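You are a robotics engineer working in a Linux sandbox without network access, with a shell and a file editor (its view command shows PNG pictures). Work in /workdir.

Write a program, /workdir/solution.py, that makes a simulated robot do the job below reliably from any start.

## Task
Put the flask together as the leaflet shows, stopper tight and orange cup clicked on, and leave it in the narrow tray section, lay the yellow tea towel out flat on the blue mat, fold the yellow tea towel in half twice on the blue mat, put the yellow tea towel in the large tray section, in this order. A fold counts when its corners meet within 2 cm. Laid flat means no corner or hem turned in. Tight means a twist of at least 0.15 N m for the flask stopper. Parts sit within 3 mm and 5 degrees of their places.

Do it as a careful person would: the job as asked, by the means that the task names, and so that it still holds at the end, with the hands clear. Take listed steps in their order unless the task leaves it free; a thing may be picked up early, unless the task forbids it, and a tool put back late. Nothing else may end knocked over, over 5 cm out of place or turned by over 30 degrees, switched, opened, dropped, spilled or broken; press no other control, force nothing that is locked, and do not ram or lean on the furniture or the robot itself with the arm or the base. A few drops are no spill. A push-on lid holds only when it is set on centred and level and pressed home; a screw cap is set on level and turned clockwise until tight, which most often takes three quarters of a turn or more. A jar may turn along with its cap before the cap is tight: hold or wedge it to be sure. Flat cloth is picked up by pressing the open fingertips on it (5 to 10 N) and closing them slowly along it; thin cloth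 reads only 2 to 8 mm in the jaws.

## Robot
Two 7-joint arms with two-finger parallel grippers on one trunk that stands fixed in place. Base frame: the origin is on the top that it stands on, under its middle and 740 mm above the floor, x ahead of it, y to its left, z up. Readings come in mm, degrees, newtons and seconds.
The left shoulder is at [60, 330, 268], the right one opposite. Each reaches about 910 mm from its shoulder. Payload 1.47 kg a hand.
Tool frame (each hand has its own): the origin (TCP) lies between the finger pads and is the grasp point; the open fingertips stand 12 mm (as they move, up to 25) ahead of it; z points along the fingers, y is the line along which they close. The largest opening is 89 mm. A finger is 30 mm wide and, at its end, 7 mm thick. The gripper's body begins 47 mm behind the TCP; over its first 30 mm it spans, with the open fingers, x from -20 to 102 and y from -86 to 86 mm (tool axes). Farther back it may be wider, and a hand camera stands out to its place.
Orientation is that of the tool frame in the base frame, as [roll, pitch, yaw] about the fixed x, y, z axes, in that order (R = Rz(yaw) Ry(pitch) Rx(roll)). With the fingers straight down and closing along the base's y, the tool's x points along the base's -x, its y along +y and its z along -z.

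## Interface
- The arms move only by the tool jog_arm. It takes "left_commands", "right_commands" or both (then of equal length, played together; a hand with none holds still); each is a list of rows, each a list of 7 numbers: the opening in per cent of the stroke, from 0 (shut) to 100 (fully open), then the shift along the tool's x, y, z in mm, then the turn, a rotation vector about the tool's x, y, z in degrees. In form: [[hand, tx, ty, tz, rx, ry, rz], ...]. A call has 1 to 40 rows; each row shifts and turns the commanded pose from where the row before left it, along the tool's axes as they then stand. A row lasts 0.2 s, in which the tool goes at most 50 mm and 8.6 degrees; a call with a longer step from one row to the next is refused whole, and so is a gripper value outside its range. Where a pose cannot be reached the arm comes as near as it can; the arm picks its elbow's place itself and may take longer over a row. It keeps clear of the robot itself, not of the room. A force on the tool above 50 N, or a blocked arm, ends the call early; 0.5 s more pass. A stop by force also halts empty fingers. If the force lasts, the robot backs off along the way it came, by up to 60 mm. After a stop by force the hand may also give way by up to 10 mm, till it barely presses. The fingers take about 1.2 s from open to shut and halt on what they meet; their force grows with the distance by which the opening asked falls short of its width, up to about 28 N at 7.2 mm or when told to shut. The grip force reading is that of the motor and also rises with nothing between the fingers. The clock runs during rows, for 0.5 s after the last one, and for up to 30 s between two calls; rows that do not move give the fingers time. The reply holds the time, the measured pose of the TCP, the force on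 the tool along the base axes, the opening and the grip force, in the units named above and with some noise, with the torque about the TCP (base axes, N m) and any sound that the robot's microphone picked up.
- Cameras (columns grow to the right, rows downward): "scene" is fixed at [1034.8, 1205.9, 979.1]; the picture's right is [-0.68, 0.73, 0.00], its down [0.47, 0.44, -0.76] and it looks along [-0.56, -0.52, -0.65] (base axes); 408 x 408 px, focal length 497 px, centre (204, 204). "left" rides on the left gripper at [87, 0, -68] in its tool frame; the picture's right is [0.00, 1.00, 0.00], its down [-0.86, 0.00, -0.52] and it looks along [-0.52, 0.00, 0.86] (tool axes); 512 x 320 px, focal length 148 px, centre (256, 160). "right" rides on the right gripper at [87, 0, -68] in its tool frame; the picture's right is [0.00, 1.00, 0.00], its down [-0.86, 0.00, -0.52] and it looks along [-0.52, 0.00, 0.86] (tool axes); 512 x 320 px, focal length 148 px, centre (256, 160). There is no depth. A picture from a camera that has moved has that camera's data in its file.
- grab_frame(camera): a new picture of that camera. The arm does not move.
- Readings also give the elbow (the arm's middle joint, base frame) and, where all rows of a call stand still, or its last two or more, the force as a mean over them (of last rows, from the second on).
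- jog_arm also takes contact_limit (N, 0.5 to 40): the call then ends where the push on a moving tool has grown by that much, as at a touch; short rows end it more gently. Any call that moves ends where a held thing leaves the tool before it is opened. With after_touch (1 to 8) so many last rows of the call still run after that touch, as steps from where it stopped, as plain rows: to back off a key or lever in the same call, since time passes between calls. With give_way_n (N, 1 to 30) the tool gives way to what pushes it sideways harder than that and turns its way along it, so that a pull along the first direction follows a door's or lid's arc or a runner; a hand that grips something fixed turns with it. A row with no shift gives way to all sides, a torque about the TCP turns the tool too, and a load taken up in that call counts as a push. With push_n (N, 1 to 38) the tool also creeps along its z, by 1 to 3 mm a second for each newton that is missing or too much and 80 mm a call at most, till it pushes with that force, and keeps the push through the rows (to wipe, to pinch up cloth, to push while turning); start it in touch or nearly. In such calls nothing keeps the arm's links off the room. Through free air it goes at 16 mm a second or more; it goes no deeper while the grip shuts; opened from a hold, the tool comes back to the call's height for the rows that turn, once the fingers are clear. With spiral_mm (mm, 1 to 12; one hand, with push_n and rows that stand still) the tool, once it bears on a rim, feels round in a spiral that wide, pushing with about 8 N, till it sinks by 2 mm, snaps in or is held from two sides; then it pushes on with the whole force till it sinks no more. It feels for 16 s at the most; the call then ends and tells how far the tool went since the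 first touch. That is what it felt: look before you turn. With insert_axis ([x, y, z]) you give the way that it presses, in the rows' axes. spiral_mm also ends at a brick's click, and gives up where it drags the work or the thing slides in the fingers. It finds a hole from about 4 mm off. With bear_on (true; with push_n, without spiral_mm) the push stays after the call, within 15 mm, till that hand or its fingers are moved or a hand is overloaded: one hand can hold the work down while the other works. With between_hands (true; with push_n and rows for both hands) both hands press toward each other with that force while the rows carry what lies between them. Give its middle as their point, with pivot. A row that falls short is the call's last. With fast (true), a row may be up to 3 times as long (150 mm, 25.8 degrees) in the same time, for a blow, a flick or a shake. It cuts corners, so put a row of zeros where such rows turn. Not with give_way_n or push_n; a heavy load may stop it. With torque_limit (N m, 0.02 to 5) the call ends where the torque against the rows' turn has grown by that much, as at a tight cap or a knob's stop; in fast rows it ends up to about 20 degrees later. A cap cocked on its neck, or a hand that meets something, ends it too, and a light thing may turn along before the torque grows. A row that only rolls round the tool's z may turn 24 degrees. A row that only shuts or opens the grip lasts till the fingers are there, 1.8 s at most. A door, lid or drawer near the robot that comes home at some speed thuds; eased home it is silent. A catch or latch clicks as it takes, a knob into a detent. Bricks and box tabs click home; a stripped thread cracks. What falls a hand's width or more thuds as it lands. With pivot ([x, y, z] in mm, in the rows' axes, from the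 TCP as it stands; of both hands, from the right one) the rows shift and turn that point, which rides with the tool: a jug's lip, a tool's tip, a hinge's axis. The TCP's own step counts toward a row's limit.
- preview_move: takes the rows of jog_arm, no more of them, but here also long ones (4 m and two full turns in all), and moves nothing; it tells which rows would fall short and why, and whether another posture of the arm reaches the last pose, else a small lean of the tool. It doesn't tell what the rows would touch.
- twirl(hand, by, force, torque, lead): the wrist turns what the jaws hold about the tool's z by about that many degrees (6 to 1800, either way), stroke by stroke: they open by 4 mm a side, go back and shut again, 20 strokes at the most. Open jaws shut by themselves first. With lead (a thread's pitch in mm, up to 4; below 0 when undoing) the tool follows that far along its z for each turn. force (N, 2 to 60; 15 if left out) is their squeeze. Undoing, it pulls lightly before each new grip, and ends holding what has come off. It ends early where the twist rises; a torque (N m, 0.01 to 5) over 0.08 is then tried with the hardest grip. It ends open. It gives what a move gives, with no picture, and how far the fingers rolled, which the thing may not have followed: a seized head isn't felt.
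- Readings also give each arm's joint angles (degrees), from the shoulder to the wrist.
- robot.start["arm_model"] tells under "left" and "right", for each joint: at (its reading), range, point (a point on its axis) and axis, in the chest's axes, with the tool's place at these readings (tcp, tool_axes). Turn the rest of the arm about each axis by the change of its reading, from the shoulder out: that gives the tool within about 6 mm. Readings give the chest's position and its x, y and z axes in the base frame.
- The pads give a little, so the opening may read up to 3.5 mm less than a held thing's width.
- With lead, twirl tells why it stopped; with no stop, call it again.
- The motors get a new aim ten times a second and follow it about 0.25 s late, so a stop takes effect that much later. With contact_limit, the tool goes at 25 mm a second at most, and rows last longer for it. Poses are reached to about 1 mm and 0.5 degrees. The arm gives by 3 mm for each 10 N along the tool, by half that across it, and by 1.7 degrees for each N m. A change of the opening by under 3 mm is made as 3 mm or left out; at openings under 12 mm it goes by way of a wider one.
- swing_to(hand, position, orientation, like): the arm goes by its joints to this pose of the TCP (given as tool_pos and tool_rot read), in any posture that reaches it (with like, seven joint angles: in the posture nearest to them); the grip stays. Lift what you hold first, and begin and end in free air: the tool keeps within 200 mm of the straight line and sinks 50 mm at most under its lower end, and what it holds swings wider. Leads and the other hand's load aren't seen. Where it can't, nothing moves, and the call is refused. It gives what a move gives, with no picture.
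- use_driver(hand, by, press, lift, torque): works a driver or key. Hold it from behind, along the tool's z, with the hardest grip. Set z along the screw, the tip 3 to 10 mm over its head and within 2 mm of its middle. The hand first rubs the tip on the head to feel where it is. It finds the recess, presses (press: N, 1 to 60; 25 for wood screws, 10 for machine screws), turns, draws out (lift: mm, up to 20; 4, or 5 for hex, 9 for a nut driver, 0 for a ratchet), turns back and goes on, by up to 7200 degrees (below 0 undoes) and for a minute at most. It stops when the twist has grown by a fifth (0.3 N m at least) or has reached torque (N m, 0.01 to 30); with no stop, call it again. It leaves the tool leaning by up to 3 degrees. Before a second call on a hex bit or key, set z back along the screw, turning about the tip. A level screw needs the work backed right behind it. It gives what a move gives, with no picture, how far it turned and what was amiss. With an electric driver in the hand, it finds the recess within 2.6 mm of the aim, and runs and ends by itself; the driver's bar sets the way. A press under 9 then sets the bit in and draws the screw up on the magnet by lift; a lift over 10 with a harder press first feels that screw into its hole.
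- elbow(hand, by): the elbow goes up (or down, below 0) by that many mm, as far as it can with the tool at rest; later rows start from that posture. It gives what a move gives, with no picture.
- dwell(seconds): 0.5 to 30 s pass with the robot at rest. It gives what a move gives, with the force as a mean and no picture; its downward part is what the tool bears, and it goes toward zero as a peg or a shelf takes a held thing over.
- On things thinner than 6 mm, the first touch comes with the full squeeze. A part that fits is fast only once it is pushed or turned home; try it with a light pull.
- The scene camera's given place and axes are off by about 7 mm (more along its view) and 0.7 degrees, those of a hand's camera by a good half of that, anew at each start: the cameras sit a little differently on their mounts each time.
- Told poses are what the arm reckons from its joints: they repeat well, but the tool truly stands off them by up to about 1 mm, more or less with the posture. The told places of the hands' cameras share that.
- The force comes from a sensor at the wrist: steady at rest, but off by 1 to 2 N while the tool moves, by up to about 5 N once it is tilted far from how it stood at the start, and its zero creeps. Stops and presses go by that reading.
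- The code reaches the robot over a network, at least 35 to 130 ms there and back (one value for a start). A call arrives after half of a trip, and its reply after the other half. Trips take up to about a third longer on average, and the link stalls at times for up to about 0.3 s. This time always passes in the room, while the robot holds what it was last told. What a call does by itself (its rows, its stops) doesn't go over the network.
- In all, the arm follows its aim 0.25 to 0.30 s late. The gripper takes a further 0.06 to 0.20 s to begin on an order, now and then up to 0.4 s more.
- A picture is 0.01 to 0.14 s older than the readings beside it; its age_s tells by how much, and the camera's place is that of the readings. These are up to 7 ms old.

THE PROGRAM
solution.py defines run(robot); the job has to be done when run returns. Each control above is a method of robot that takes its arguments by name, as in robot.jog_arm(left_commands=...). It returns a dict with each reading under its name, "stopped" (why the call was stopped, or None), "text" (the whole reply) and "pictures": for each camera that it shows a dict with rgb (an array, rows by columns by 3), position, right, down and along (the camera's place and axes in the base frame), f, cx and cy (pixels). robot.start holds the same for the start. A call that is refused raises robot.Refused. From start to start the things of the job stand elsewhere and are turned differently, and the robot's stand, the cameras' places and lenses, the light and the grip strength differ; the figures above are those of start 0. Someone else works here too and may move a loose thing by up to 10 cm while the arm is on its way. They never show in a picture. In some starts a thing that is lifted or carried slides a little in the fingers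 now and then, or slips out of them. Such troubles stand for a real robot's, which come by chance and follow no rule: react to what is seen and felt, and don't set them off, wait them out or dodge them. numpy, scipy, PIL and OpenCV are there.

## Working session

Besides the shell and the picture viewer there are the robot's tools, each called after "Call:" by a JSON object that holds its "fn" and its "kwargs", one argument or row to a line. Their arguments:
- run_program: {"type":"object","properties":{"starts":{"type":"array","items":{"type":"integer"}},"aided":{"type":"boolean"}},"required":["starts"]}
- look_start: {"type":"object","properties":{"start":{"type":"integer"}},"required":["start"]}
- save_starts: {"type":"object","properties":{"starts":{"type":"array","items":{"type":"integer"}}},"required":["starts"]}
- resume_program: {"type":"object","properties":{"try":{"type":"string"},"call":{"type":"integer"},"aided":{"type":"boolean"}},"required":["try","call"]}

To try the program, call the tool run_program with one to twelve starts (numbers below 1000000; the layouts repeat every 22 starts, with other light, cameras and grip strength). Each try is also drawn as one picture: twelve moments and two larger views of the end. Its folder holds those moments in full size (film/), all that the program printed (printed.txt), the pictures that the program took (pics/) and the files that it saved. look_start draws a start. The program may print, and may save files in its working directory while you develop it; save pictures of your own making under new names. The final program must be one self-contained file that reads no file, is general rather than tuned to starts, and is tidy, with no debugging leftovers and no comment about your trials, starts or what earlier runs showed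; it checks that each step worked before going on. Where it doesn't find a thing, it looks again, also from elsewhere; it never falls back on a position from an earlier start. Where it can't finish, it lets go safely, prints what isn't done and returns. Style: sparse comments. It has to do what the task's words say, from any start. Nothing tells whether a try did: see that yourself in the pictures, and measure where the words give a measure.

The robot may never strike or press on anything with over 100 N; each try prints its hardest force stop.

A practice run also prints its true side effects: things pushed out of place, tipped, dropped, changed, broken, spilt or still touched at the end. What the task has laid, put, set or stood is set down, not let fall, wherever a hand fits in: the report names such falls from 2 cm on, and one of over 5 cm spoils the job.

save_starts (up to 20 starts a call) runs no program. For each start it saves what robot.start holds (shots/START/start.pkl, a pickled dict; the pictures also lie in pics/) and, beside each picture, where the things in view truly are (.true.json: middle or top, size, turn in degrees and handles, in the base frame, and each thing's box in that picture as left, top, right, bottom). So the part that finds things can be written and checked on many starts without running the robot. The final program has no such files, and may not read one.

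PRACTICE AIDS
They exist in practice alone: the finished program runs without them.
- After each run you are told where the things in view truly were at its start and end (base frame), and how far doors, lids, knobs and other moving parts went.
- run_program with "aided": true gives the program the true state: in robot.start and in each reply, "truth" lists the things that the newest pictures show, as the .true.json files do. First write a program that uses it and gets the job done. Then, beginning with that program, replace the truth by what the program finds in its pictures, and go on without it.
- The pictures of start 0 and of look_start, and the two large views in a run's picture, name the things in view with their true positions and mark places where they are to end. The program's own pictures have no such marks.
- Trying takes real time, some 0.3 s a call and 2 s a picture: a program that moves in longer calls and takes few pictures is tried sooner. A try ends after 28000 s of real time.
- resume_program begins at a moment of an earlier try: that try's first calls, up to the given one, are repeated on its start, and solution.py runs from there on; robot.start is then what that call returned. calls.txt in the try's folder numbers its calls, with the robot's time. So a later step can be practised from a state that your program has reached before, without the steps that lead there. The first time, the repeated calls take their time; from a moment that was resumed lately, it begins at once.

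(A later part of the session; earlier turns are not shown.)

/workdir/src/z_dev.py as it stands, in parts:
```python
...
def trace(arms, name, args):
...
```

Call:
{"fn": "run_program", "kwargs": {
  "starts": [81,82,83,84,85,86,87,88,89,90,91,92],
  "aided": true
}}

```text
start 81: the program ran to its end; ended at 1422 s after 679 calls; force stops 0; side effects: none; picture: runs/061_start81/film.png
truly, at the start (base frame, mm): narrow tray section top [158.0, 829.0, 6.0], turned 84.0 degrees; flask body middle [135.0, 643.0, 68.0], turned 93.0 degrees; tea strainer middle [480.0, 614.0, 21.0], turned 31.0 degrees; white cup middle [318.0, 637.0, 20.0], turned 96.0 degrees; flask stopper middle [390.0, 653.0, 16.0], turned 177.0 degrees; orange cup middle [231.0, 635.0, 26.0], turned 93.0 degrees; yellow tea towel middle [231.0, 423.0, 21.0], its own corners [[259.0, 395.0, 2.0], [186.0, 344.0, 2.0], [239.0, 411.0, 42.0], [272.0, 566.0, 2.0]], 23% lying open; blue mat top [267.0, 327.0, 1.0], turned 90.0 degrees; large tray section top [326.0, 812.0, 6.0], turned 84.0 degrees; flask leaflet middle [-47.0, 656.0, 133.0], turned 93.0 degrees; green shorts middle [281.0, -72.0, 30.0], its own corners (two of the hem, then the upper outer ends) [[232.0, -30.0, 1.0], [252.0, -138.0, 1.0], [270.0, -158.0, 35.0], [178.0, -68.0, 2.0]], the middle of its top edge [308.0, -154.0, 49.0], 23% lying open; picnic tray middle [284.0, 816.0, 14.0], turned 84.0 degrees
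truly, at the end (base frame, mm): narrow tray section top [158.0, 829.0, 6.0], turned 84.0 degrees; flask body middle [164.0, 875.0, 74.0], turned 95.0 degrees; orange cup middle [164.0, 875.0, 144.0], turned 93.0 degrees; yellow tea towel middle [294.0, 409.0, 15.0], its own corners [[338.0, 476.0, 2.0], [191.0, 638.0, 15.0], [381.0, 321.0, 2.0], [335.0, 198.0, 12.0]], 34% lying open; blue mat top [267.0, 327.0, 1.0], turned 90.0 degrees; large tray section top [326.0, 812.0, 6.0], turned 84.0 degrees; picnic tray middle [284.0, 816.0, 14.0], turned 84.0 degrees; flask leaflet middle [-47.0, 656.0, 133.0], turned 93.0 degrees; green shorts middle [281.0, -72.0, 30.0], its own corners (two of the hem, then the upper outer ends) [[232.0, -30.0, 1.0], [252.0, -138.0, 1.0], [270.0, -158.0, 35.0], [178.0, -68.0, 2.0]], the middle of its top edge [308.0, -154.0, 49.0], 23% lying open

start 82: the program ran to its end; ended at 1797 s after 925 calls; force stops 0; side effects: none; picture: runs/061_start82/film.png
truly, at the start (base frame, mm): narrow tray section top [138.0, 829.0, 6.0], turned 87.0 degrees; flask body middle [116.0, 644.0, 68.0], turned -44.0 degrees; tea strainer middle [450.0, 677.0, 21.0], turned 90.0 degrees; white cup middle [338.0, 649.0, 20.0], turned 99.0 degrees; flask stopper middle [408.0, 594.0, 16.0], turned 120.0 degrees; orange cup middle [224.0, 640.0, 26.0], turned 88.0 degrees; yellow tea towel middle [269.0, 352.0, 21.0], its own corners [[315.0, 305.0, 3.0], [224.0, 270.0, 4.0], [270.0, 329.0, 55.0], [381.0, 471.0, 2.0]], 25% lying open; blue mat top [267.0, 327.0, 1.0], turned 90.0 degrees; large tray section top [307.0, 821.0, 6.0], turned 87.0 degrees; flask leaflet middle [-52.0, 699.0, 133.0], turned 87.0 degrees;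 green shorts middle [281.0, -72.0, 30.0], its own corners (two of the hem, then the upper outer ends) [[232.0, -30.0, 1.0], [252.0, -138.0, 1.0], [270.0, -158.0, 35.0], [178.0, -68.0, 2.0]], the middle of its top edge [308.0, -154.0, 49.0], 23% lying open; picnic tray middle [265.0, 823.0, 14.0], turned 87.0 degrees
truly, at the end (base frame, mm): narrow tray section top [138.0, 829.0, 6.0], turned 87.0 degrees; flask body middle [143.0, 879.0, 74.0], turned -45.0 degrees; orange cup middle [143.0, 879.0, 144.0], turned 88.0 degrees; yellow tea towel middle [295.0, 824.0, 11.0], its own corners [[380.0, 748.0, 14.0], [388.0, 751.0, 10.0], [387.0, 748.0, 8.0], [403.0, 754.0, 7.0]], 25% lying open; blue mat top [267.0, 327.0, 1.0], turned 90.0 degrees; large tray section top [307.0, 821.0, 6.0], turned 87.0 degrees; picnic tray middle [265.0, 823.0, 14.0], turned 87.0 degrees; green shorts middle [281.0, -72.0, 30.0], its own corners (two of the hem, then the upper outer ends) [[232.0, -30.0, 1.0], [252.0, -138.0, 1.0], [270.0, -158.0, 35.0], [178.0, -68.0, 2.0]], the middle of its top edge [308.0, -154.0, 49.0], 23% lying open; long divider middle [172.0, 1161.0, 27.0], turned 180.0 degrees; short divider middle [172.0, 1193.0, 27.0], turned 180.0 degrees; flask leaflet middle [-52.0, 699.0, 133.0], turned 87.0 degrees; folded beige shorts middle [286.0, -433.0, 24.0], turned 91.0 degrees; short divider middle [172.0, 1225.0, 27.0], turned 180.0 degrees; divider stand middle [172.0, 1225.0, 10.0], turned 90.0 degrees; folded blue shorts middle [294.0, -430.0, 8.0], turned 89.0 degrees

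start 83: the program ran to its end; ended at 1553 s after 827 calls; force stops 0; side effects: none; picture: runs/061_start83/film.png
truly, at the start (base frame, mm): narrow tray section top [172.0, 830.0, 6.0], turned 88.0 degrees; flask body middle [128.0, 652.0, 68.0], turned -20.0 degrees; tea strainer middle [414.0, 673.0, 21.0], turned -101.0 degrees; white cup middle [287.0, 634.0, 20.0], turned 95.0 degrees; flask stopper middle [380.0, 619.0, 16.0], turned -177.0 degrees; orange cup middle [213.0, 640.0, 26.0], turned 89.0 degrees; yellow tea towel middle [282.0, 376.0, 18.0], its own corners [[333.0, 358.0, 2.0], [281.0, 281.0, 2.0], [179.0, 363.0, 2.0], [316.0, 547.0, 2.0]], 30% lying open; blue mat top [267.0, 327.0, 1.0], turned 90.0 degrees; large tray section top [341.0, 824.0, 6.0], turned 88.0 degrees; flask leaflet middle [-51.0, 660.0, 133.0], turned 89.0 degrees; green shorts middle [281.0, -72.0, 30.0], its own corners (two of the hem, then the upper outer ends) [[232.0, -30.0, 1.0], [252.0, -138.0, 1.0], [270.0, -158.0, 35.0], [178.0, -68.0, 2.0]], the middle of its top edge [308.0, -154.0, 49.0], 23% lying open; picnic tray middle [299.0, 825.0, 14.0], turned 88.0 degrees
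truly, at the end (base frame, mm): narrow tray section top [172.0, 830.0, 6.0], turned 88.0 degrees; flask body middle [176.0, 879.0, 74.0], turned -15.0 degrees; orange cup middle [176.0, 879.0, 144.0], turned 89.0 degrees; yellow tea towel middle [351.0, 824.0, 11.0], its own corners [[429.0, 759.0, 7.0], [450.0, 750.0, 7.0], [450.0, 758.0, 11.0], [460.0, 763.0, 7.0]], 26% lying open; blue mat top [267.0, 327.0, 1.0], turned 90.0 degrees; large tray section top [341.0, 824.0, 6.0], turned 88.0 degrees; picnic tray middle [299.0, 825.0, 14.0], turned 88.0 degrees; green shorts middle [281.0, -72.0, 30.0], its own corners (two of the hem, then the upper outer ends) [[232.0, -30.0, 1.0], [252.0, -138.0, 1.0], [270.0, -158.0, 35.0], [178.0, -68.0, 2.0]], the middle of its top edge [308.0, -154.0, 49.0], 23% lying open; long divider middle [172.0, 1161.0, 27.0], turned 180.0 degrees; short divider middle [172.0, 1193.0, 27.0], turned -180.0 degrees; folded beige shorts middle [286.0, -433.0, 24.0], turned 91.0 degrees; folded blue shorts middle [294.0, -430.0, 8.0], turned 89.0 degrees; short divider middle [172.0, 1225.0, 27.0], turned -180.0 degrees

start 84: the program ran to its end; ended at 1944 s after 1047 calls; force stops 0; side effects: none; picture: runs/061_start84/film.png
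truly, at the start (base frame, mm): narrow tray section top [142.0, 826.0, 6.0], turned 91.0 degrees; flask body middle [112.0, 646.0, 68.0], turned 37.0 degrees; tea strainer middle [464.0, 669.0, 21.0], turned 69.0 degrees; white cup middle [414.0, 608.0, 21.0], turned -88.0 degrees; flask stopper middle [344.0, 643.0, 16.0], turned -1.0 degrees; orange cup middle [259.0, 636.0, 26.0], turned 91.0 degrees; yellow tea towel middle [291.0, 354.0, 21.0], its own corners [[334.0, 321.0, 2.0], [238.0, 284.0, 2.0], [261.0, 337.0, 66.0], [382.0, 510.0, 2.0]], 27% lying open; blue mat top [267.0, 327.0, 1.0], turned 90.0 degrees; large tray section top [311.0, 829.0, 6.0], turned 91.0 degrees; flask leaflet middle [-52.0, 694.0, 133.0], turned 93.0 degrees; green shorts middle [281.0, -72.0, 30.0], its own corners (two of the hem, then the upper outer ends) [[232.0, -30.0, 1.0], [252.0, -138.0, 1.0], [270.0, -158.0, 35.0], [178.0, -68.0, 2.0]], the middle of its top edge [308.0, -154.0, 49.0], 23% lying open; picnic tray middle [269.0, 828.0, 14.0], turned 91.0 degrees
truly, at the end (base frame, mm): narrow tray section top [142.0, 826.0, 6.0], turned 91.0 degrees; flask body middle [144.0, 876.0, 74.0], turned 44.0 degrees; orange cup middle [144.0, 876.0, 144.0], turned 91.0 degrees; yellow tea towel middle [359.0, 343.0, 3.0], its own corners [[227.0, 565.0, 2.0], [501.0, 549.0, 15.0], [491.0, 122.0, 1.0], [210.0, 131.0, 2.0]], 98% lying open; blue mat top [267.0, 327.0, 1.0], turned 90.0 degrees; large tray section top [311.0, 829.0, 6.0], turned 91.0 degrees; green shorts middle [281.0, -72.0, 30.0], its own corners (two of the hem, then the upper outer ends) [[232.0, -30.0, 1.0], [252.0, -138.0, 1.0], [270.0, -158.0, 35.0], [178.0, -68.0, 2.0]], the middle of its top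 edge [308.0, -154.0, 49.0], 23% lying open; picnic tray middle [269.0, 828.0, 14.0], turned 91.0 degrees; folded beige shorts middle [286.0, -433.0, 24.0], turned 91.0 degrees; folded blue shorts middle [294.0, -430.0, 8.0], turned 89.0 degrees

start 85: the program ran to its end; ended at 1480 s after 756 calls; force stops 0; side effects: none; picture: runs/061_start85/film.png
truly, at the start (base frame, mm): narrow tray section top [158.0, 763.0, 6.0], turned 92.0 degrees; flask body middle [145.0, 584.0, 68.0], turned -56.0 degrees; tea strainer middle [328.0, 618.0, 21.0], turned 49.0 degrees; white cup middle [462.0, 594.0, 20.0], turned -23.0 degrees; flask stopper middle [364.0, 556.0, 16.0], turned 92.0 degrees; orange cup middle [261.0, 597.0, 26.0], turned 0.0 degrees; yellow tea towel middle [277.0, 322.0, 17.0], its own corners [[305.0, 285.0, 2.0], [222.0, 251.0, 2.0], [173.0, 357.0, 2.0], [409.0, 437.0, 2.0]], 32% lying open; blue mat top [267.0, 277.0, 1.0], turned 90.0 degrees; large tray section top [326.0, 767.0, 6.0], turned 92.0 degrees; flask leaflet middle [-47.0, 622.0, 133.0], turned 91.0 degrees; green shorts middle [281.0, -122.0, 30.0], its own corners (two of the hem, then the upper outer ends) [[232.0, -80.0, 1.0], [252.0, -188.0, 1.0], [270.0, -208.0, 35.0], [178.0, -118.0, 2.0]], the middle of its top edge [308.0, -204.0, 49.0], 23% lying open; picnic tray middle [284.0, 766.0, 14.0], turned 92.0 degrees
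truly, at the end (base frame, mm): narrow tray section top [158.0, 763.0, 6.0], turned 92.0 degrees; flask body middle [157.0, 805.0, 74.0], turned -54.0 degrees; orange cup middle [157.0, 805.0, 144.0], turned 60.0 degrees; yellow tea towel middle [317.0, 766.0, 11.0], its own corners [[426.0, 703.0, 11.0], [422.0, 704.0, 13.0], [411.0, 698.0, 7.0], [414.0, 697.0, 10.0]], 25% lying open; blue mat top [267.0, 277.0, 1.0], turned 90.0 degrees; large tray section top [326.0, 768.0, 6.0], turned 92.0 degrees; picnic tray middle [284.0, 766.0, 14.0], turned 92.0 degrees; green shorts middle [281.0, -122.0, 30.0], its own corners (two of the hem, then the upper outer ends) [[232.0, -80.0, 1.0], [252.0, -188.0, 1.0], [270.0, -208.0, 35.0], [178.0, -118.0, 2.0]], the middle of its top edge [308.0, -204.0, 49.0], 23% lying open; long divider middle [172.0, 1111.0, 27.0], turned 180.0 degrees; short divider middle [172.0, 1143.0, 27.0], turned 180.0 degrees; flask leaflet middle [-47.0, 622.0, 133.0], turned 91.0 degrees; short divider middle [172.0, 1175.0, 27.0], turned 180.0 degrees; divider stand middle [172.0, 1175.0, 10.0], turned 90.0 degrees

start 86: the program ran to its end; ended at 1848 s after 937 calls; force stops 0; side effects: none; picture: runs/061_start86/film.png
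truly, at the start (base frame, mm): narrow tray section top [145.0, 821.0, 6.0], turned 91.0 degrees; flask body middle [145.0, 660.0, 68.0], turned 76.0 degrees; tea strainer middle [459.0, 668.0, 21.0], turned -154.0 degrees; white cup middle [307.0, 633.0, 20.0], turned 93.0 degrees; flask stopper middle [381.0, 658.0, 16.0], turned 87.0 degrees; orange cup middle [236.0, 643.0, 26.0], turned 85.0 degrees; yellow tea towel middle [281.0, 424.0, 18.0], its own corners [[301.0, 397.0, 2.0], [241.0, 341.0, 2.0], [296.0, 432.0, 42.0], [291.0, 579.0, 2.0]], 29% lying open; blue mat top [267.0, 327.0, 1.0], turned 90.0 degrees; large tray section top [314.0, 826.0, 6.0], turned 91.0 degrees; green shorts middle [281.0, -72.0, 30.0], its own corners (two of the hem, then the upper outer ends) [[232.0, -30.0, 1.0], [252.0, -138.0, 1.0], [270.0, -158.0, 35.0], [178.0, -68.0, 2.0]], the middle of its top edge [308.0, -154.0, 49.0], 23% lying open; flask leaflet middle [-72.0, 688.0, 133.0], turned 87.0 degrees; picnic tray middle [272.0, 824.0, 14.0], turned 91.0 degrees
truly, at the end (base frame, mm): narrow tray section top [145.0, 821.0, 6.0], turned 91.0 degrees; flask body middle [148.0, 867.0, 74.0], turned 75.0 degrees; orange cup middle [148.0, 867.0, 144.0], turned 85.0 degrees; yellow tea towel middle [325.0, 830.0, 10.0], its own corners [[427.0, 753.0, 12.0], [422.0, 755.0, 8.0], [420.0, 757.0, 8.0], [424.0, 759.0, 7.0]], 26% lying open; blue mat top [267.0, 327.0, 1.0], turned 90.0 degrees; large tray section top [314.0, 826.0, 6.0], turned 91.0 degrees; picnic tray middle [272.0, 825.0, 14.0], turned 91.0 degrees; green shorts middle [281.0, -72.0, 30.0], its own corners (two of the hem, then the upper outer ends) [[232.0, -30.0, 1.0], [252.0, -138.0, 1.0],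 [270.0, -158.0, 35.0], [178.0, -68.0, 2.0]], the middle of its top edge [308.0, -154.0, 49.0], 23% lying open; long divider middle [172.0, 1161.0, 27.0], turned 180.0 degrees; short divider middle [172.0, 1193.0, 27.0], turned 180.0 degrees; folded beige shorts middle [286.0, -433.0, 24.0], turned 91.0 degrees; short divider middle [172.0, 1225.0, 27.0], turned 180.0 degrees; divider stand middle [172.0, 1225.0, 10.0], turned 90.0 degrees; folded blue shorts middle [294.0, -430.0, 8.0], turned 89.0 degrees

start 87: the program ran to its end; ended at 1594 s after 806 calls; force stops 0; side effects: none; picture: runs/061_start87/film.png
truly, at the start (base frame, mm): narrow tray section top [153.0, 820.0, 6.0], turned 92.0 degrees; flask body middle [124.0, 654.0, 68.0], turned -93.0 degrees; tea strainer middle [464.0, 656.0, 21.0], turned 147.0 degrees; white cup middle [303.0, 662.0, 20.0], turned -167.0 degrees; flask stopper middle [384.0, 611.0, 16.0], turned 38.0 degrees; orange cup middle [214.0, 650.0, 26.0], turned -109.0 degrees; yellow tea towel middle [288.0, 377.0, 17.0], its own corners [[332.0, 346.0, 2.0], [266.0, 285.0, 2.0], [205.0, 333.0, 10.0], [284.0, 527.0, 2.0]], 30% lying open; blue mat top [267.0, 327.0, 1.0], turned 90.0 degrees; large tray section top [322.0, 826.0, 6.0], turned 92.0 degrees; flask leaflet middle [-45.0, 664.0, 133.0], turned 87.0 degrees; green shorts middle [281.0, -72.0, 30.0], its own corners (two of the hem, then the upper outer ends) [[232.0, -30.0, 1.0], [252.0, -138.0, 1.0], [270.0, -158.0, 35.0], [178.0, -68.0, 2.0]], the middle of its top edge [308.0, -154.0, 49.0], 23% lying open; picnic tray middle [280.0, 825.0, 14.0], turned 92.0 degrees
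truly, at the end (base frame, mm): narrow tray section top [153.0, 821.0, 6.0], turned 92.0 degrees; flask body middle [153.0, 866.0, 74.0], turned -95.0 degrees; orange cup middle [153.0, 866.0, 144.0], turned -59.0 degrees; yellow tea towel middle [321.0, 396.0, 9.0], its own corners [[304.0, 405.0, 3.0], [190.0, 617.0, 1.0], [380.0, 249.0, 9.0], [447.0, 203.0, 15.0]], 50% lying open; blue mat top [267.0, 327.0, 1.0], turned 90.0 degrees; large tray section top [322.0, 827.0, 6.0], turned 92.0 degrees; flask leaflet middle [-45.0, 664.0, 133.0], turned 87.0 degrees; picnic tray middle [280.0, 825.0, 14.0], turned 92.0 degrees; green shorts middle [281.0, -72.0, 30.0], its own corners (two of the hem, then the upper outer ends) [[232.0, -30.0, 1.0], [252.0, -138.0, 1.0], [270.0, -158.0, 35.0], [178.0, -68.0, 2.0]], the middle of its top edge [308.0, -154.0, 49.0], 23% lying open

start 88: the program ran to its end; ended at 1845 s after 921 calls; force stops 1, the hardest at 50 N; side effects: none; picture: runs/061_start88/film.png
truly, at the start (base frame, mm): narrow tray section top [136.0, 811.0, 6.0], turned 91.0 degrees; flask body middle [148.0, 599.0, 69.0], turned 172.0 degrees; tea strainer middle [475.0, 618.0, 21.0], turned 49.0 degrees; white cup middle [315.0, 630.0, 20.0], turned 86.0 degrees; flask stopper middle [421.0, 658.0, 16.0], turned 103.0 degrees; orange cup middle [236.0, 651.0, 26.0], turned 92.0 degrees; yellow tea towel middle [268.0, 377.0, 19.0], its own corners [[317.0, 342.0, 2.0], [230.0, 299.0, 2.0], [272.0, 347.0, 39.0], [307.0, 548.0, 2.0]], 26% lying open; blue mat top [267.0, 327.0, 1.0], turned 90.0 degrees; large tray section top [305.0, 814.0, 6.0], turned 91.0 degrees; flask leaflet middle [-54.0, 677.0, 133.0],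 turned 88.0 degrees; picnic tray middle [263.0, 813.0, 14.0], turned 91.0 degrees; green shorts middle [281.0, -72.0, 30.0], its own corners (two of the hem, then the upper outer ends) [[232.0, -30.0, 1.0], [252.0, -138.0, 1.0], [270.0, -158.0, 35.0], [178.0, -68.0, 2.0]], the middle of its top edge [308.0, -154.0, 49.0], 23% lying open
truly, at the end (base frame, mm): narrow tray section top [136.0, 811.0, 6.0], turned 91.0 degrees; flask body middle [137.0, 855.0, 74.0], turned 166.0 degrees; orange cup middle [137.0, 855.0, 144.0], turned 161.0 degrees; yellow tea towel middle [387.0, 430.0, 7.0], its own corners [[440.0, 555.0, 8.0], [437.0, 549.0, 17.0], [424.0, 572.0, 12.0], [456.0, 355.0, 2.0]], 33% lying open; blue mat top [267.0, 327.0, 1.0], turned 90.0 degrees; large tray section top [305.0, 814.0, 6.0], turned 91.0 degrees; green shorts middle [281.0, -72.0, 30.0], its own corners (two of the hem, then the upper outer ends) [[232.0, -30.0, 1.0], [252.0, -138.0, 1.0], [270.0, -158.0, 35.0], [178.0, -68.0, 2.0]], the middle of its top edge [308.0, -154.0, 49.0], 23% lying open; picnic tray middle [263.0, 813.0, 14.0], turned 91.0 degrees; folded beige shorts middle [286.0, -433.0, 24.0], turned 91.0 degrees; flask leaflet middle [-54.0, 677.0, 133.0], turned 88.0 degrees; folded blue shorts middle [294.0, -430.0, 8.0], turned 89.0 degrees

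start 89: the program ran to its end; ended at 1708 s after 891 calls; force stops 0; side effects: none; picture: runs/061_start89/film.png
truly, at the start (base frame, mm): narrow tray section top [153.0, 777.0, 6.0], turned 89.0 degrees; flask body middle [123.0, 606.0, 68.0], turned -93.0 degrees; tea strainer middle [488.0, 498.0, 21.0], turned 26.0 degrees; white cup middle [411.0, 600.0, 20.0], turned 16.0 degrees; flask stopper middle [303.0, 589.0, 16.0], turned 112.0 degrees; orange cup middle [205.0, 606.0, 26.0], turned 107.0 degrees; yellow tea towel middle [307.0, 326.0, 22.0], its own corners [[324.0, 290.0, 2.0], [247.0, 247.0, 6.0], [317.0, 298.0, 38.0], [418.0, 430.0, 2.0]], 24% lying open; blue mat top [267.0, 277.0, 1.0], turned 90.0 degrees; large tray section top [322.0, 773.0, 6.0], turned 89.0 degrees; flask leaflet middle [-40.0, 652.0, 133.0], turned 89.0 degrees; green shorts middle [281.0, -122.0, 30.0], its own corners (two of the hem, then the upper outer ends) [[232.0, -80.0, 1.0], [252.0, -188.0, 1.0], [270.0, -208.0, 35.0], [178.0, -118.0, 2.0]], the middle of its top edge [308.0, -204.0, 49.0], 23% lying open; picnic tray middle [280.0, 774.0, 14.0], turned 89.0 degrees
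truly, at the end (base frame, mm): narrow tray section top [153.0, 777.0, 6.0], turned 89.0 degrees; flask body middle [155.0, 822.0, 74.0], turned -93.0 degrees; orange cup middle [155.0, 822.0, 144.0], turned 166.0 degrees; yellow tea towel middle [323.0, 363.0, 12.0], its own corners [[332.0, 248.0, 3.0], [486.0, 193.0, 1.0], [244.0, 359.0, 16.0], [189.0, 573.0, 6.0]], 55% lying open; blue mat top [267.0, 277.0, 1.0], turned 90.0 degrees; large tray section top [322.0, 773.0, 6.0], turned 89.0 degrees; picnic tray middle [280.0, 774.0, 14.0], turned 89.0 degrees; flask leaflet middle [-40.0, 652.0, 133.0], turned 89.0 degrees; green shorts middle [281.0, -122.0, 30.0], its own corners (two of the hem, then the upper outer ends) [[232.0, -80.0, 1.0], [252.0, -188.0, 1.0], [270.0, -208.0, 35.0], [178.0, -118.0, 2.0]], the middle of its top edge [308.0, -204.0, 49.0], 23% lying open

start 90: the program ran to its end; ended at 1821 s after 925 calls; force stops 0; side effects: none; picture: runs/061_start90/film.png
truly, at the start (base frame, mm): narrow tray section top [130.0, 823.0, 6.0], turned 86.0 degrees; flask body middle [106.0, 649.0, 68.0], turned -89.0 degrees; tea strainer middle [500.0, 694.0, 21.0], turned 52.0 degrees; white cup middle [308.0, 642.0, 20.0], turned 81.0 degrees; flask stopper middle [429.0, 644.0, 16.0], turned 40.0 degrees; orange cup middle [199.0, 641.0, 26.0], turned -113.0 degrees; yellow tea towel middle [230.0, 400.0, 20.0], its own corners [[256.0, 375.0, 2.0], [186.0, 320.0, 2.0], [237.0, 408.0, 27.0], [278.0, 554.0, 2.0]], 26% lying open; blue mat top [267.0, 327.0, 1.0], turned 90.0 degrees; large tray section top [299.0, 812.0, 6.0], turned 86.0 degrees; flask leaflet middle [-73.0, 646.0, 133.0], turned 91.0 degrees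; green shorts middle [281.0, -72.0, 30.0], its own corners (two of the hem, then the upper outer ends) [[232.0, -30.0, 1.0], [252.0, -138.0, 1.0], [270.0, -158.0, 35.0], [178.0, -68.0, 2.0]], the middle of its top edge [308.0, -154.0, 49.0], 23% lying open; picnic tray middle [257.0, 815.0, 14.0], turned 86.0 degrees
truly, at the end (base frame, mm): narrow tray section top [130.0, 824.0, 6.0], turned 86.0 degrees; flask body middle [137.0, 868.0, 74.0], turned -95.0 degrees; orange cup middle [137.0, 868.0, 144.0], turned -143.0 degrees; yellow tea towel middle [312.0, 817.0, 12.0], its own corners [[418.0, 731.0, 13.0], [406.0, 736.0, 9.0], [383.0, 734.0, 9.0], [383.0, 736.0, 7.0]], 27% lying open; blue mat top [267.0, 327.0, 1.0], turned 90.0 degrees; large tray section top [299.0, 813.0, 6.0], turned 86.0 degrees; picnic tray middle [257.0, 815.0, 14.0], turned 86.0 degrees; green shorts middle [281.0, -72.0, 30.0], its own corners (two of the hem, then the upper outer ends) [[232.0, -30.0, 1.0], [252.0, -138.0, 1.0], [270.0, -158.0, 35.0], [178.0, -68.0, 2.0]], the middle of its top edge [308.0, -154.0, 49.0], 23% lying open; long divider middle [172.0, 1161.0, 27.0], turned 180.0 degrees; short divider middle [172.0, 1193.0, 27.0], turned 180.0 degrees; folded beige shorts middle [286.0, -433.0, 24.0], turned 91.0 degrees; short divider middle [172.0, 1225.0, 27.0], turned 180.0 degrees; folded blue shorts middle [294.0, -430.0, 8.0], turned 89.0 degrees; divider stand middle [172.0, 1225.0, 10.0], turned 90.0 degrees; flask leaflet middle [-73.0, 646.0, 133.0], turned 91.0 degrees

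start 91: the program ran to its end; ended at 1395 s after 676 calls; force stops 0; side effects: none; picture: runs/061_start91/film.png
truly, at the start (base frame, mm): narrow tray section top [162.0, 831.0, 6.0], turned 86.0 degrees; flask body middle [105.0, 636.0, 68.0], turned 94.0 degrees; tea strainer middle [303.0, 665.0, 21.0], turned -43.0 degrees; white cup middle [396.0, 629.0, 20.0], turned 4.0 degrees; flask stopper middle [496.0, 543.0, 16.0], turned -124.0 degrees; orange cup middle [238.0, 635.0, 26.0], turned 84.0 degrees; yellow tea towel middle [232.0, 372.0, 22.0], its own corners [[264.0, 341.0, 2.0], [176.0, 303.0, 2.0], [242.0, 359.0, 56.0], [319.0, 497.0, 3.0]], 24% lying open; blue mat top [267.0, 327.0, 1.0], turned 90.0 degrees; large tray section top [330.0, 819.0, 6.0], turned 86.0 degrees; flask leaflet middle [-75.0, 680.0, 133.0], turned 87.0 degrees; green shorts middle [281.0, -72.0, 30.0], its own corners (two of the hem, then the upper outer ends) [[232.0, -30.0, 1.0], [252.0, -138.0, 1.0], [270.0, -158.0, 35.0], [178.0, -68.0, 2.0]], the middle of its top edge [308.0, -154.0, 49.0], 23% lying open; picnic tray middle [288.0, 822.0, 14.0], turned 86.0 degrees
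truly, at the end (base frame, mm): narrow tray section top [162.0, 831.0, 6.0], turned 86.0 degrees; flask body middle [166.0, 879.0, 74.0], turned 105.0 degrees; orange cup middle [166.0, 879.0, 144.0], turned 84.0 degrees; yellow tea towel middle [317.0, 821.0, 11.0], its own corners [[423.0, 738.0, 10.0], [406.0, 739.0, 10.0], [400.0, 747.0, 7.0], [409.0, 741.0, 7.0]], 26% lying open; blue mat top [267.0, 327.0, 1.0], turned 90.0 degrees; large tray section top [330.0, 819.0, 6.0], turned 86.0 degrees; picnic tray middle [288.0, 822.0, 14.0], turned 86.0 degrees; green shorts middle [281.0, -72.0, 30.0], its own corners (two of the hem, then the upper outer ends) [[232.0, -30.0, 1.0], [252.0, -138.0, 1.0], [270.0, -158.0, 35.0], [178.0, -68.0, 2.0]], the middle of its top edge [308.0, -154.0, 49.0], 23% lying open; long divider middle [172.0, 1161.0, 27.0], turned 180.0 degrees; folded beige shorts middle [286.0, -433.0, 24.0], turned 91.0 degrees; folded blue shorts middle [294.0, -430.0, 8.0], turned 89.0 degrees

start 92: the program ran to its end; ended at 1682 s after 835 calls; force stops 0; side effects: none; picture: runs/061_start92/film.png
truly, at the start (base frame, mm): narrow tray section top [147.0, 817.0, 6.0], turned 95.0 degrees; flask body middle [84.0, 646.0, 68.0], turned -161.0 degrees; tea strainer middle [474.0, 630.0, 21.0], turned -133.0 degrees; white cup middle [248.0, 626.0, 20.0], turned 17.0 degrees; flask stopper middle [356.0, 645.0, 16.0], turned -67.0 degrees; orange cup middle [169.0, 645.0, 26.0], turned 98.0 degrees; yellow tea towel middle [300.0, 405.0, 18.0], its own corners [[337.0, 373.0, 2.0], [264.0, 321.0, 2.0], [177.0, 522.0, 2.0], [395.0, 544.0, 2.0]], 32% lying open; blue mat top [267.0, 327.0, 1.0], turned 90.0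 degrees; large tray section top [316.0, 831.0, 6.0], turned 95.0 degrees; flask leaflet middle [-75.0, 638.0, 133.0], turned 89.0 degrees; green shorts middle [281.0, -72.0, 30.0], its own corners (two of the hem, then the upper outer ends) [[232.0, -30.0, 1.0], [252.0, -138.0, 1.0], [270.0, -158.0, 35.0], [178.0, -68.0, 2.0]], the middle of its top edge [308.0, -154.0, 49.0], 23% lying open; picnic tray middle [274.0, 827.0, 14.0], turned 95.0 degrees
truly, at the end (base frame, mm): narrow tray section top [148.0, 817.0, 6.0], turned 95.0 degrees; flask body middle [145.0, 865.0, 74.0], turned -165.0 degrees; orange cup middle [145.0, 865.0, 144.0], turned 128.0 degrees; yellow tea towel middle [349.0, 835.0, 12.0], its own corners [[466.0, 788.0, 36.0], [443.0, 792.0, 27.0], [444.0, 783.0, 7.0], [425.0, 777.0, 7.0]], 25% lying open; blue mat top [267.0, 327.0, 1.0], turned 90.0 degrees; large tray section top [316.0, 831.0, 6.0], turned 95.0 degrees; picnic tray middle [274.0, 827.0, 14.0], turned 95.0 degrees; green shorts middle [281.0, -72.0, 30.0], its own corners (two of the hem, then the upper outer ends) [[232.0, -30.0, 1.0], [252.0, -138.0, 1.0], [270.0, -158.0, 35.0], [178.0, -68.0, 2.0]], the middle of its top edge [308.0, -154.0, 49.0], 23% lying open; long divider middle [172.0, 1161.0, 27.0], turned 180.0 degrees; short divider middle [172.0, 1193.0, 27.0], turned 180.0 degrees; short divider middle [172.0, 1225.0, 27.0], turned 180.0 degrees; divider stand middle [172.0, 1225.0, 10.0], turned 90.0 degrees; folded beige shorts middle [286.0, -433.0, 24.0], turned 91.0 degrees; folded blue shorts middle [294.0, -430.0, 8.0], turned 89.0 degrees; short divider middle [172.0, 1257.0, 27.0], turned 180.0 degrees
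```

```bash
cd /workdir; cat > t_st.py <<'E'
import re,sys,glob,ast,numpy as np
for f in sorted(glob.glob('runs/%s_start*/trace.txt'%sys.argv[1])):
    print(f[5:-10], open(f.replace('trace','printed')).read().strip()[:100]); st=None; out=''; t=0; pic=0
    for l in open(f):
        m=re.match(r'  \[\d+\|([\d.]+)',l)
        if m: t=float(m.group(1))
        if l.startswith('  PIC'): pic=l.split()[1]
        if l.startswith('STAGE'):
            st=l.split()[1]
            if out: print('   ',out)
            out='%s@%d:'%(st,t)
        elif l.startswith(('LAY','FLAT','DONE','VARIANT','note tug','note curl','note unf','note ref')): out+=' '+l.strip().replace('note ','').replace('LAY ','L')[:24]
        elif l.startswith('length'): out+=' s'
        elif l.startswith('pinch') and st in('fold2','stow'): out+=' w'+re.findall(r'\), ([\d.]+)',l)[0]
        elif 'TOWEL' in l and st!='spread':
            c=np.array(ast.literal_eval(re.search(r'\[\[.*?\]\]',l).group())); d=sorted(ast.literal_eval(l[l.index(' d ')+3:]))
            out+=' %s'%(d[1] if st=='fold1' else '%d/%s'%(d[-1],l.split(']] ')[1].split()[1][:-2]))+'(%s)'%pic
    print('   ',out)
E
python3 t_st.py 061
```

```text
061_start81 
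    spread@369: s s s L1 L-1 tug curl (-1, -1) 0 FLAT
    fold1@680: 1(44) 1(46)
    fold2@725: w8.7 24/34(47) 12/18(48)
    stow@764: 12/18(51) VARIANT stow 30 w13.3 96/69(52) 126/33(53) 132/31(54) 135/35(55) 136/35(58) 138/34(59) 139/34(60)
    spread@889: unfold [367.41417055 786 s s s s s s s s s s s
061_start82 
    spread@372: s s L1 L-1 tug FLAT
    fold1@621: 5(38) 5(40)
    fold2@664: w6.5 8/28(41) 8/28(42)
    stow@702: 8/28(45) VARIANT stow 30 w7.2 54/66(46) 16/34(47) 16/34(48) 15/32(49) 14/31(52)
    spread@784: unfold [351.1737081  798 s L1 L-1 tug FLAT
    fold1@1024: 4(65) 4(67)
    fold2@1068: w3.1 53/39(68) 46/39(69) 23/21(70) 25/19(71)
    spread@1145: unfold [397.04380167 541 s s s s s s L1 L-1 tug curl (1, -1) 0 FLAT
    fold1@1628: 9(93) 9(95)
    fold2@1674: w6.5 12/24(96) 7/18(97)
    stow@1715: 7/18(100) VARIANT stow 30 w7.6 51/64(101) 20/28(102) 18/28(103) 25/30(104) 24/30(107) DONE 24
061_start83 
    spread@399: s L1 L-1 tug FLAT
    fold1@602: 4(44) 4(46)
    fold2@642: w7.6 34/32(47) 11/15(48)
    stow@682: 11/15(51) VARIANT stow 40 w6.4 59/67(52) 78/44(53) 34/41(54) 29/38(55) 29/37(58) 44/39(59) 50/39(60)
    spread@805: unfold [427.000883 800.9 s L1 L-1 tug FLAT
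    fold1@1047: 14(73) 14(75)
    fold2@1091: w9.2 252/35(76) 242/33(77)
    spread@1131: s s L1 L-1 tug curl (1, 1) 0 FLAT
    fold1@1390: 6(94) 6(96)
    fold2@1432: w6.4 13/20(97) 11/19(98)
    stow@1471: 11/19(101) VARIANT stow 40 w7.2 20/67(102) 19/40(103) 22/27(104) 28/27(105) 31/26(108) DONE 31
061_start84 
    spread@379: s L1 L-1 tug FLAT
    fold1@590: 4(43) 4(45)
    fold2@630: w8.4 245/33(46) 244/33(47)
    spread@668: s s s L1 L-1 L1 L-1 tug curl (1, -1) 0 curl (1, 1) 0 curl (-1, 1) 1 curl (1, -1) 1 curl (1, 1) 1 tug L1 L-1 tug curl (1, -1) 0 curl (1, 1) 0 curl (1, -1) 1 curl (1, 1) 1 tug L1 s L1 L-1 tug curl (-1, -1) 0 curl (1, 1) 0 curl (-1, -1) 1 curl (1, 1) 1 tug L1 L-1 tug curl (1, 1) 0 curl (1, 1) 1 tug L1
061_start85 
    spread@369: s L1 L-1 tug FLAT
    fold1@566: 5(37) 5(39)
    fold2@607: w5.6 14/29(40) 4/15(41)
    stow@646: 4/15(44) VARIANT stow 30 w7.6 8/56(45) 17/33(46) 12/34(47) 17/32(48) 9/30(51)
    spread@728: unfold [403.1737081 742. unfold [263.06109063 458 refused it found no way 
    spread@848: unfold [339.56556178 426 s s s s s L1 L-1 tug curl (1, 1) 0 FLAT
    fold1@1286: 7(78) 7(80)
    fold2@1329: w4.0 19/22(81) 17/21(82)
    stow@1368: 17/21(85) VARIANT stow 30 w7.3 24/61(86) 15/29(87) 17/29(88) 15/28(89) 15/29(92) 16/27(93) DONE 16
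061_start86 
    spread@380: s s L1 L-1 tug FLAT
    fold1@632: 11(38) 11(40)
    fold2@679: w6.5 10/25(41) 8/25(42)
    stow@718: 8/25(45) VARIANT stow 40 w5.9 8/73(46) 31/40(47) 30/42(48) 33/41(49) 29/43(52) 27/41(53) 16/47(54)
    spread@847: unfold [399.41417055 802 s s L1 L-1 tug curl (1, 1) 0 L1 L-1 tug FLAT
    fold1@1304: 5(81) 5(83)
    fold2@1350: w2.8 244/32(84) 244/31(85)
    spread@1395: s s L1 L-1 tug FLAT
    fold1@1646: 19(97) 19(99)
    fold2@1692: w6.5 9/25(100) 7/23(101)
    stow@1733: 7/23(104) VARIANT stow 40 w6.8 41/64(105) 11/35(106) 11/29(107) 14/30(108) 9/27(111) 8/27(112)
    spread@1847:
061_start87 
    spread@381: s L1 L-1 tug FLAT
    fold1@592: 5(37) 5(39)
    fold2@637: w4.8 9/24(40) 5/22(41)
    stow@678: 5/22(50) VARIANT stow 30 w6.8 9/65(51) 11/41(52) 9/28(53) 14/25(54) 16/25(57) 23/24(58) DONE 23
    spread@804: unfold [397.1737081  798 s L1 L-1 L1 L-1 L1 L-1 tug FLAT
    fold1@1233: 5(75) 5(77)
    fold2@1279: w2.4 36/28(78) 19/31(79)
    stow@1319: 19/31(88) VARIANT stow 30 w8.0 42/65(89) 16/39(90) 33/34(91) 30/36(92) 31/34(95) 31/25(96) 30/24(97)
    spread@1461: unfold [401.04088846 804 s s
061_start88 
    spread@386: s s s L1 L-1 tug FLAT
    fold1@688: 4(39) 4(41)
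    fold2@735: w5.9 8/17(42) 8/16(43)
    stow@775: 8/16(46) VARIANT stow 30 w8.6 13/62(47) 16/32(48) 28/24(49) 28/26(50) 30/25(53)
    spread@862: unfold [353.1737081 790. s s L1 L-1 L1 L-1 tug curl (-1, -1) 0 FLAT
    fold1@1263: 4(74) 4(76)
    fold2@1310: w8.6 255/30(77) 240/27(78)
    spread@1351: s L1 L-1 tug curl (-1, -1) 0 curl (1, 1) 0 curl (-1, -1) 1 L1 L-1 tug FLAT
    fold1@1757: 12(107) 12(109)
    fold2@1803: w10.9 216/38(110) 219/38(111)
    spread@1844:
061_start89 
    spread@370: s s s L1 L-1 tug FLAT
    fold1@682: 10(41) 10(43)
    fold2@725: w5.1 9/22(44) 6/17(45)
    stow@765: 6/17(48) VARIANT stow 40 w7.5 29/64(49) 15/26(50) 15/26(51) 13/29(52) 14/29(55) 13/26(56) DONE 13
    spread@871: unfold [369.04088846 750 s s s s L1 L-1 tug curl (-1, 1) 0 curl (1, -1) 0 curl (1, 1) 0 curl (-1, 1) 1 curl (1, 1) 1 L1 L-1 tug curl (-1, 1) 0 curl (1, -1) 0 curl (-1, 1) 1 curl (1, -1) 1 curl (1, 1) 1 L1 L-1 L1 s
061_start90 
    spread@385: s L1 L-1 tug FLAT
    fold1@593: 3(37) 3(39)
    fold2@635: w6.0 12/23(40) 9/19(41)
    stow@674: 9/19(44) VARIANT stow 30 w7.6 16/62(45) 16/27(46) 5/32(47) 18/24(48) 18/25(51) DONE 18
    spread@759: unfold [373.04088846 782 s L1 L-1 tug FLAT
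    fold1@1018: 3(64) 3(66)
    fold2@1063: w4.0 29/43(67) 23/43(68)
    stow@1107: 23/43(71) VARIANT stow 30 w8.0 41/64(72) 25/41(73) 16/35(74) 16/29(75) 17/29(78) 17/28(79) 17/28(80)
    spread@1236: unfold [373.04380167 786 s s s L1 L-1 tug curl (1, -1) 0 FLAT
    fold1@1606: 6(100) 6(102)
    fold2@1652: w8.8 21/43(103) 11/23(104)
    stow@1692: 11/23(107) VARIANT stow 30 w7.2 47/65(108) 16/43(109) 37/30(110) 36/30(111) 36/29(114) 36/37(115) 35/35(116)
    spread@1820:
061_start91 
    spread@380: s s L1 L-1 tug FLAT
    fold1@644: 4(38) 4(40)
    fold2@690: w6.1 9/24(41) 6/20(42)
    stow@730: 6/20(45) VARIANT stow 30 w7.6 51/68(46) 46/42(47) 10/32(48) 9/26(49) 12/31(52) 9/25(53) DONE 9
    spread@844: unfold [383.1737081 784. s s s L1 L-1 tug FLAT
    fold1@1217: 5(68) 5(70)
    fold2@1263: w2.9 24/41(71) 12/21(72)
    stow@1304: 12/21(75) VARIANT stow 30 w6.1 47/75(76) 26/40(77) 30/37(78) 26/28(79) 25/27(82) DONE 25
061_start92 
    spread@383: s L1 L-1 tug FLAT
    fold1@589: 7(37) 7(39)
    fold2@632: w2.9 28/30(40) 19/31(41) 16/22(42)
    stow@698: 16/22(45) VARIANT stow 40 w9.6 29/63(46) 23/32(47) 21/27(48) 20/26(49) 19/25(52)
    spread@782: unfold [367.1737081  820 s s s s s s s s s L1 L-1 tug curl (-1, 1) 0 curl (1, 1) 0 curl (-1, 1) 1 curl (1, 1) 1 FLAT
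    fold1@1471: 4(84) 4(86)
    fold2@1516: w8.1 13/24(87) 7/19(88)
    stow@1557: 7/19(91) VARIANT stow 40 w6.5 47/65(92) 16/54(93) 40/46(94) 38/39(95) 41/38(98) 41/38(99) 42/39(100)
    spread@1682:
```

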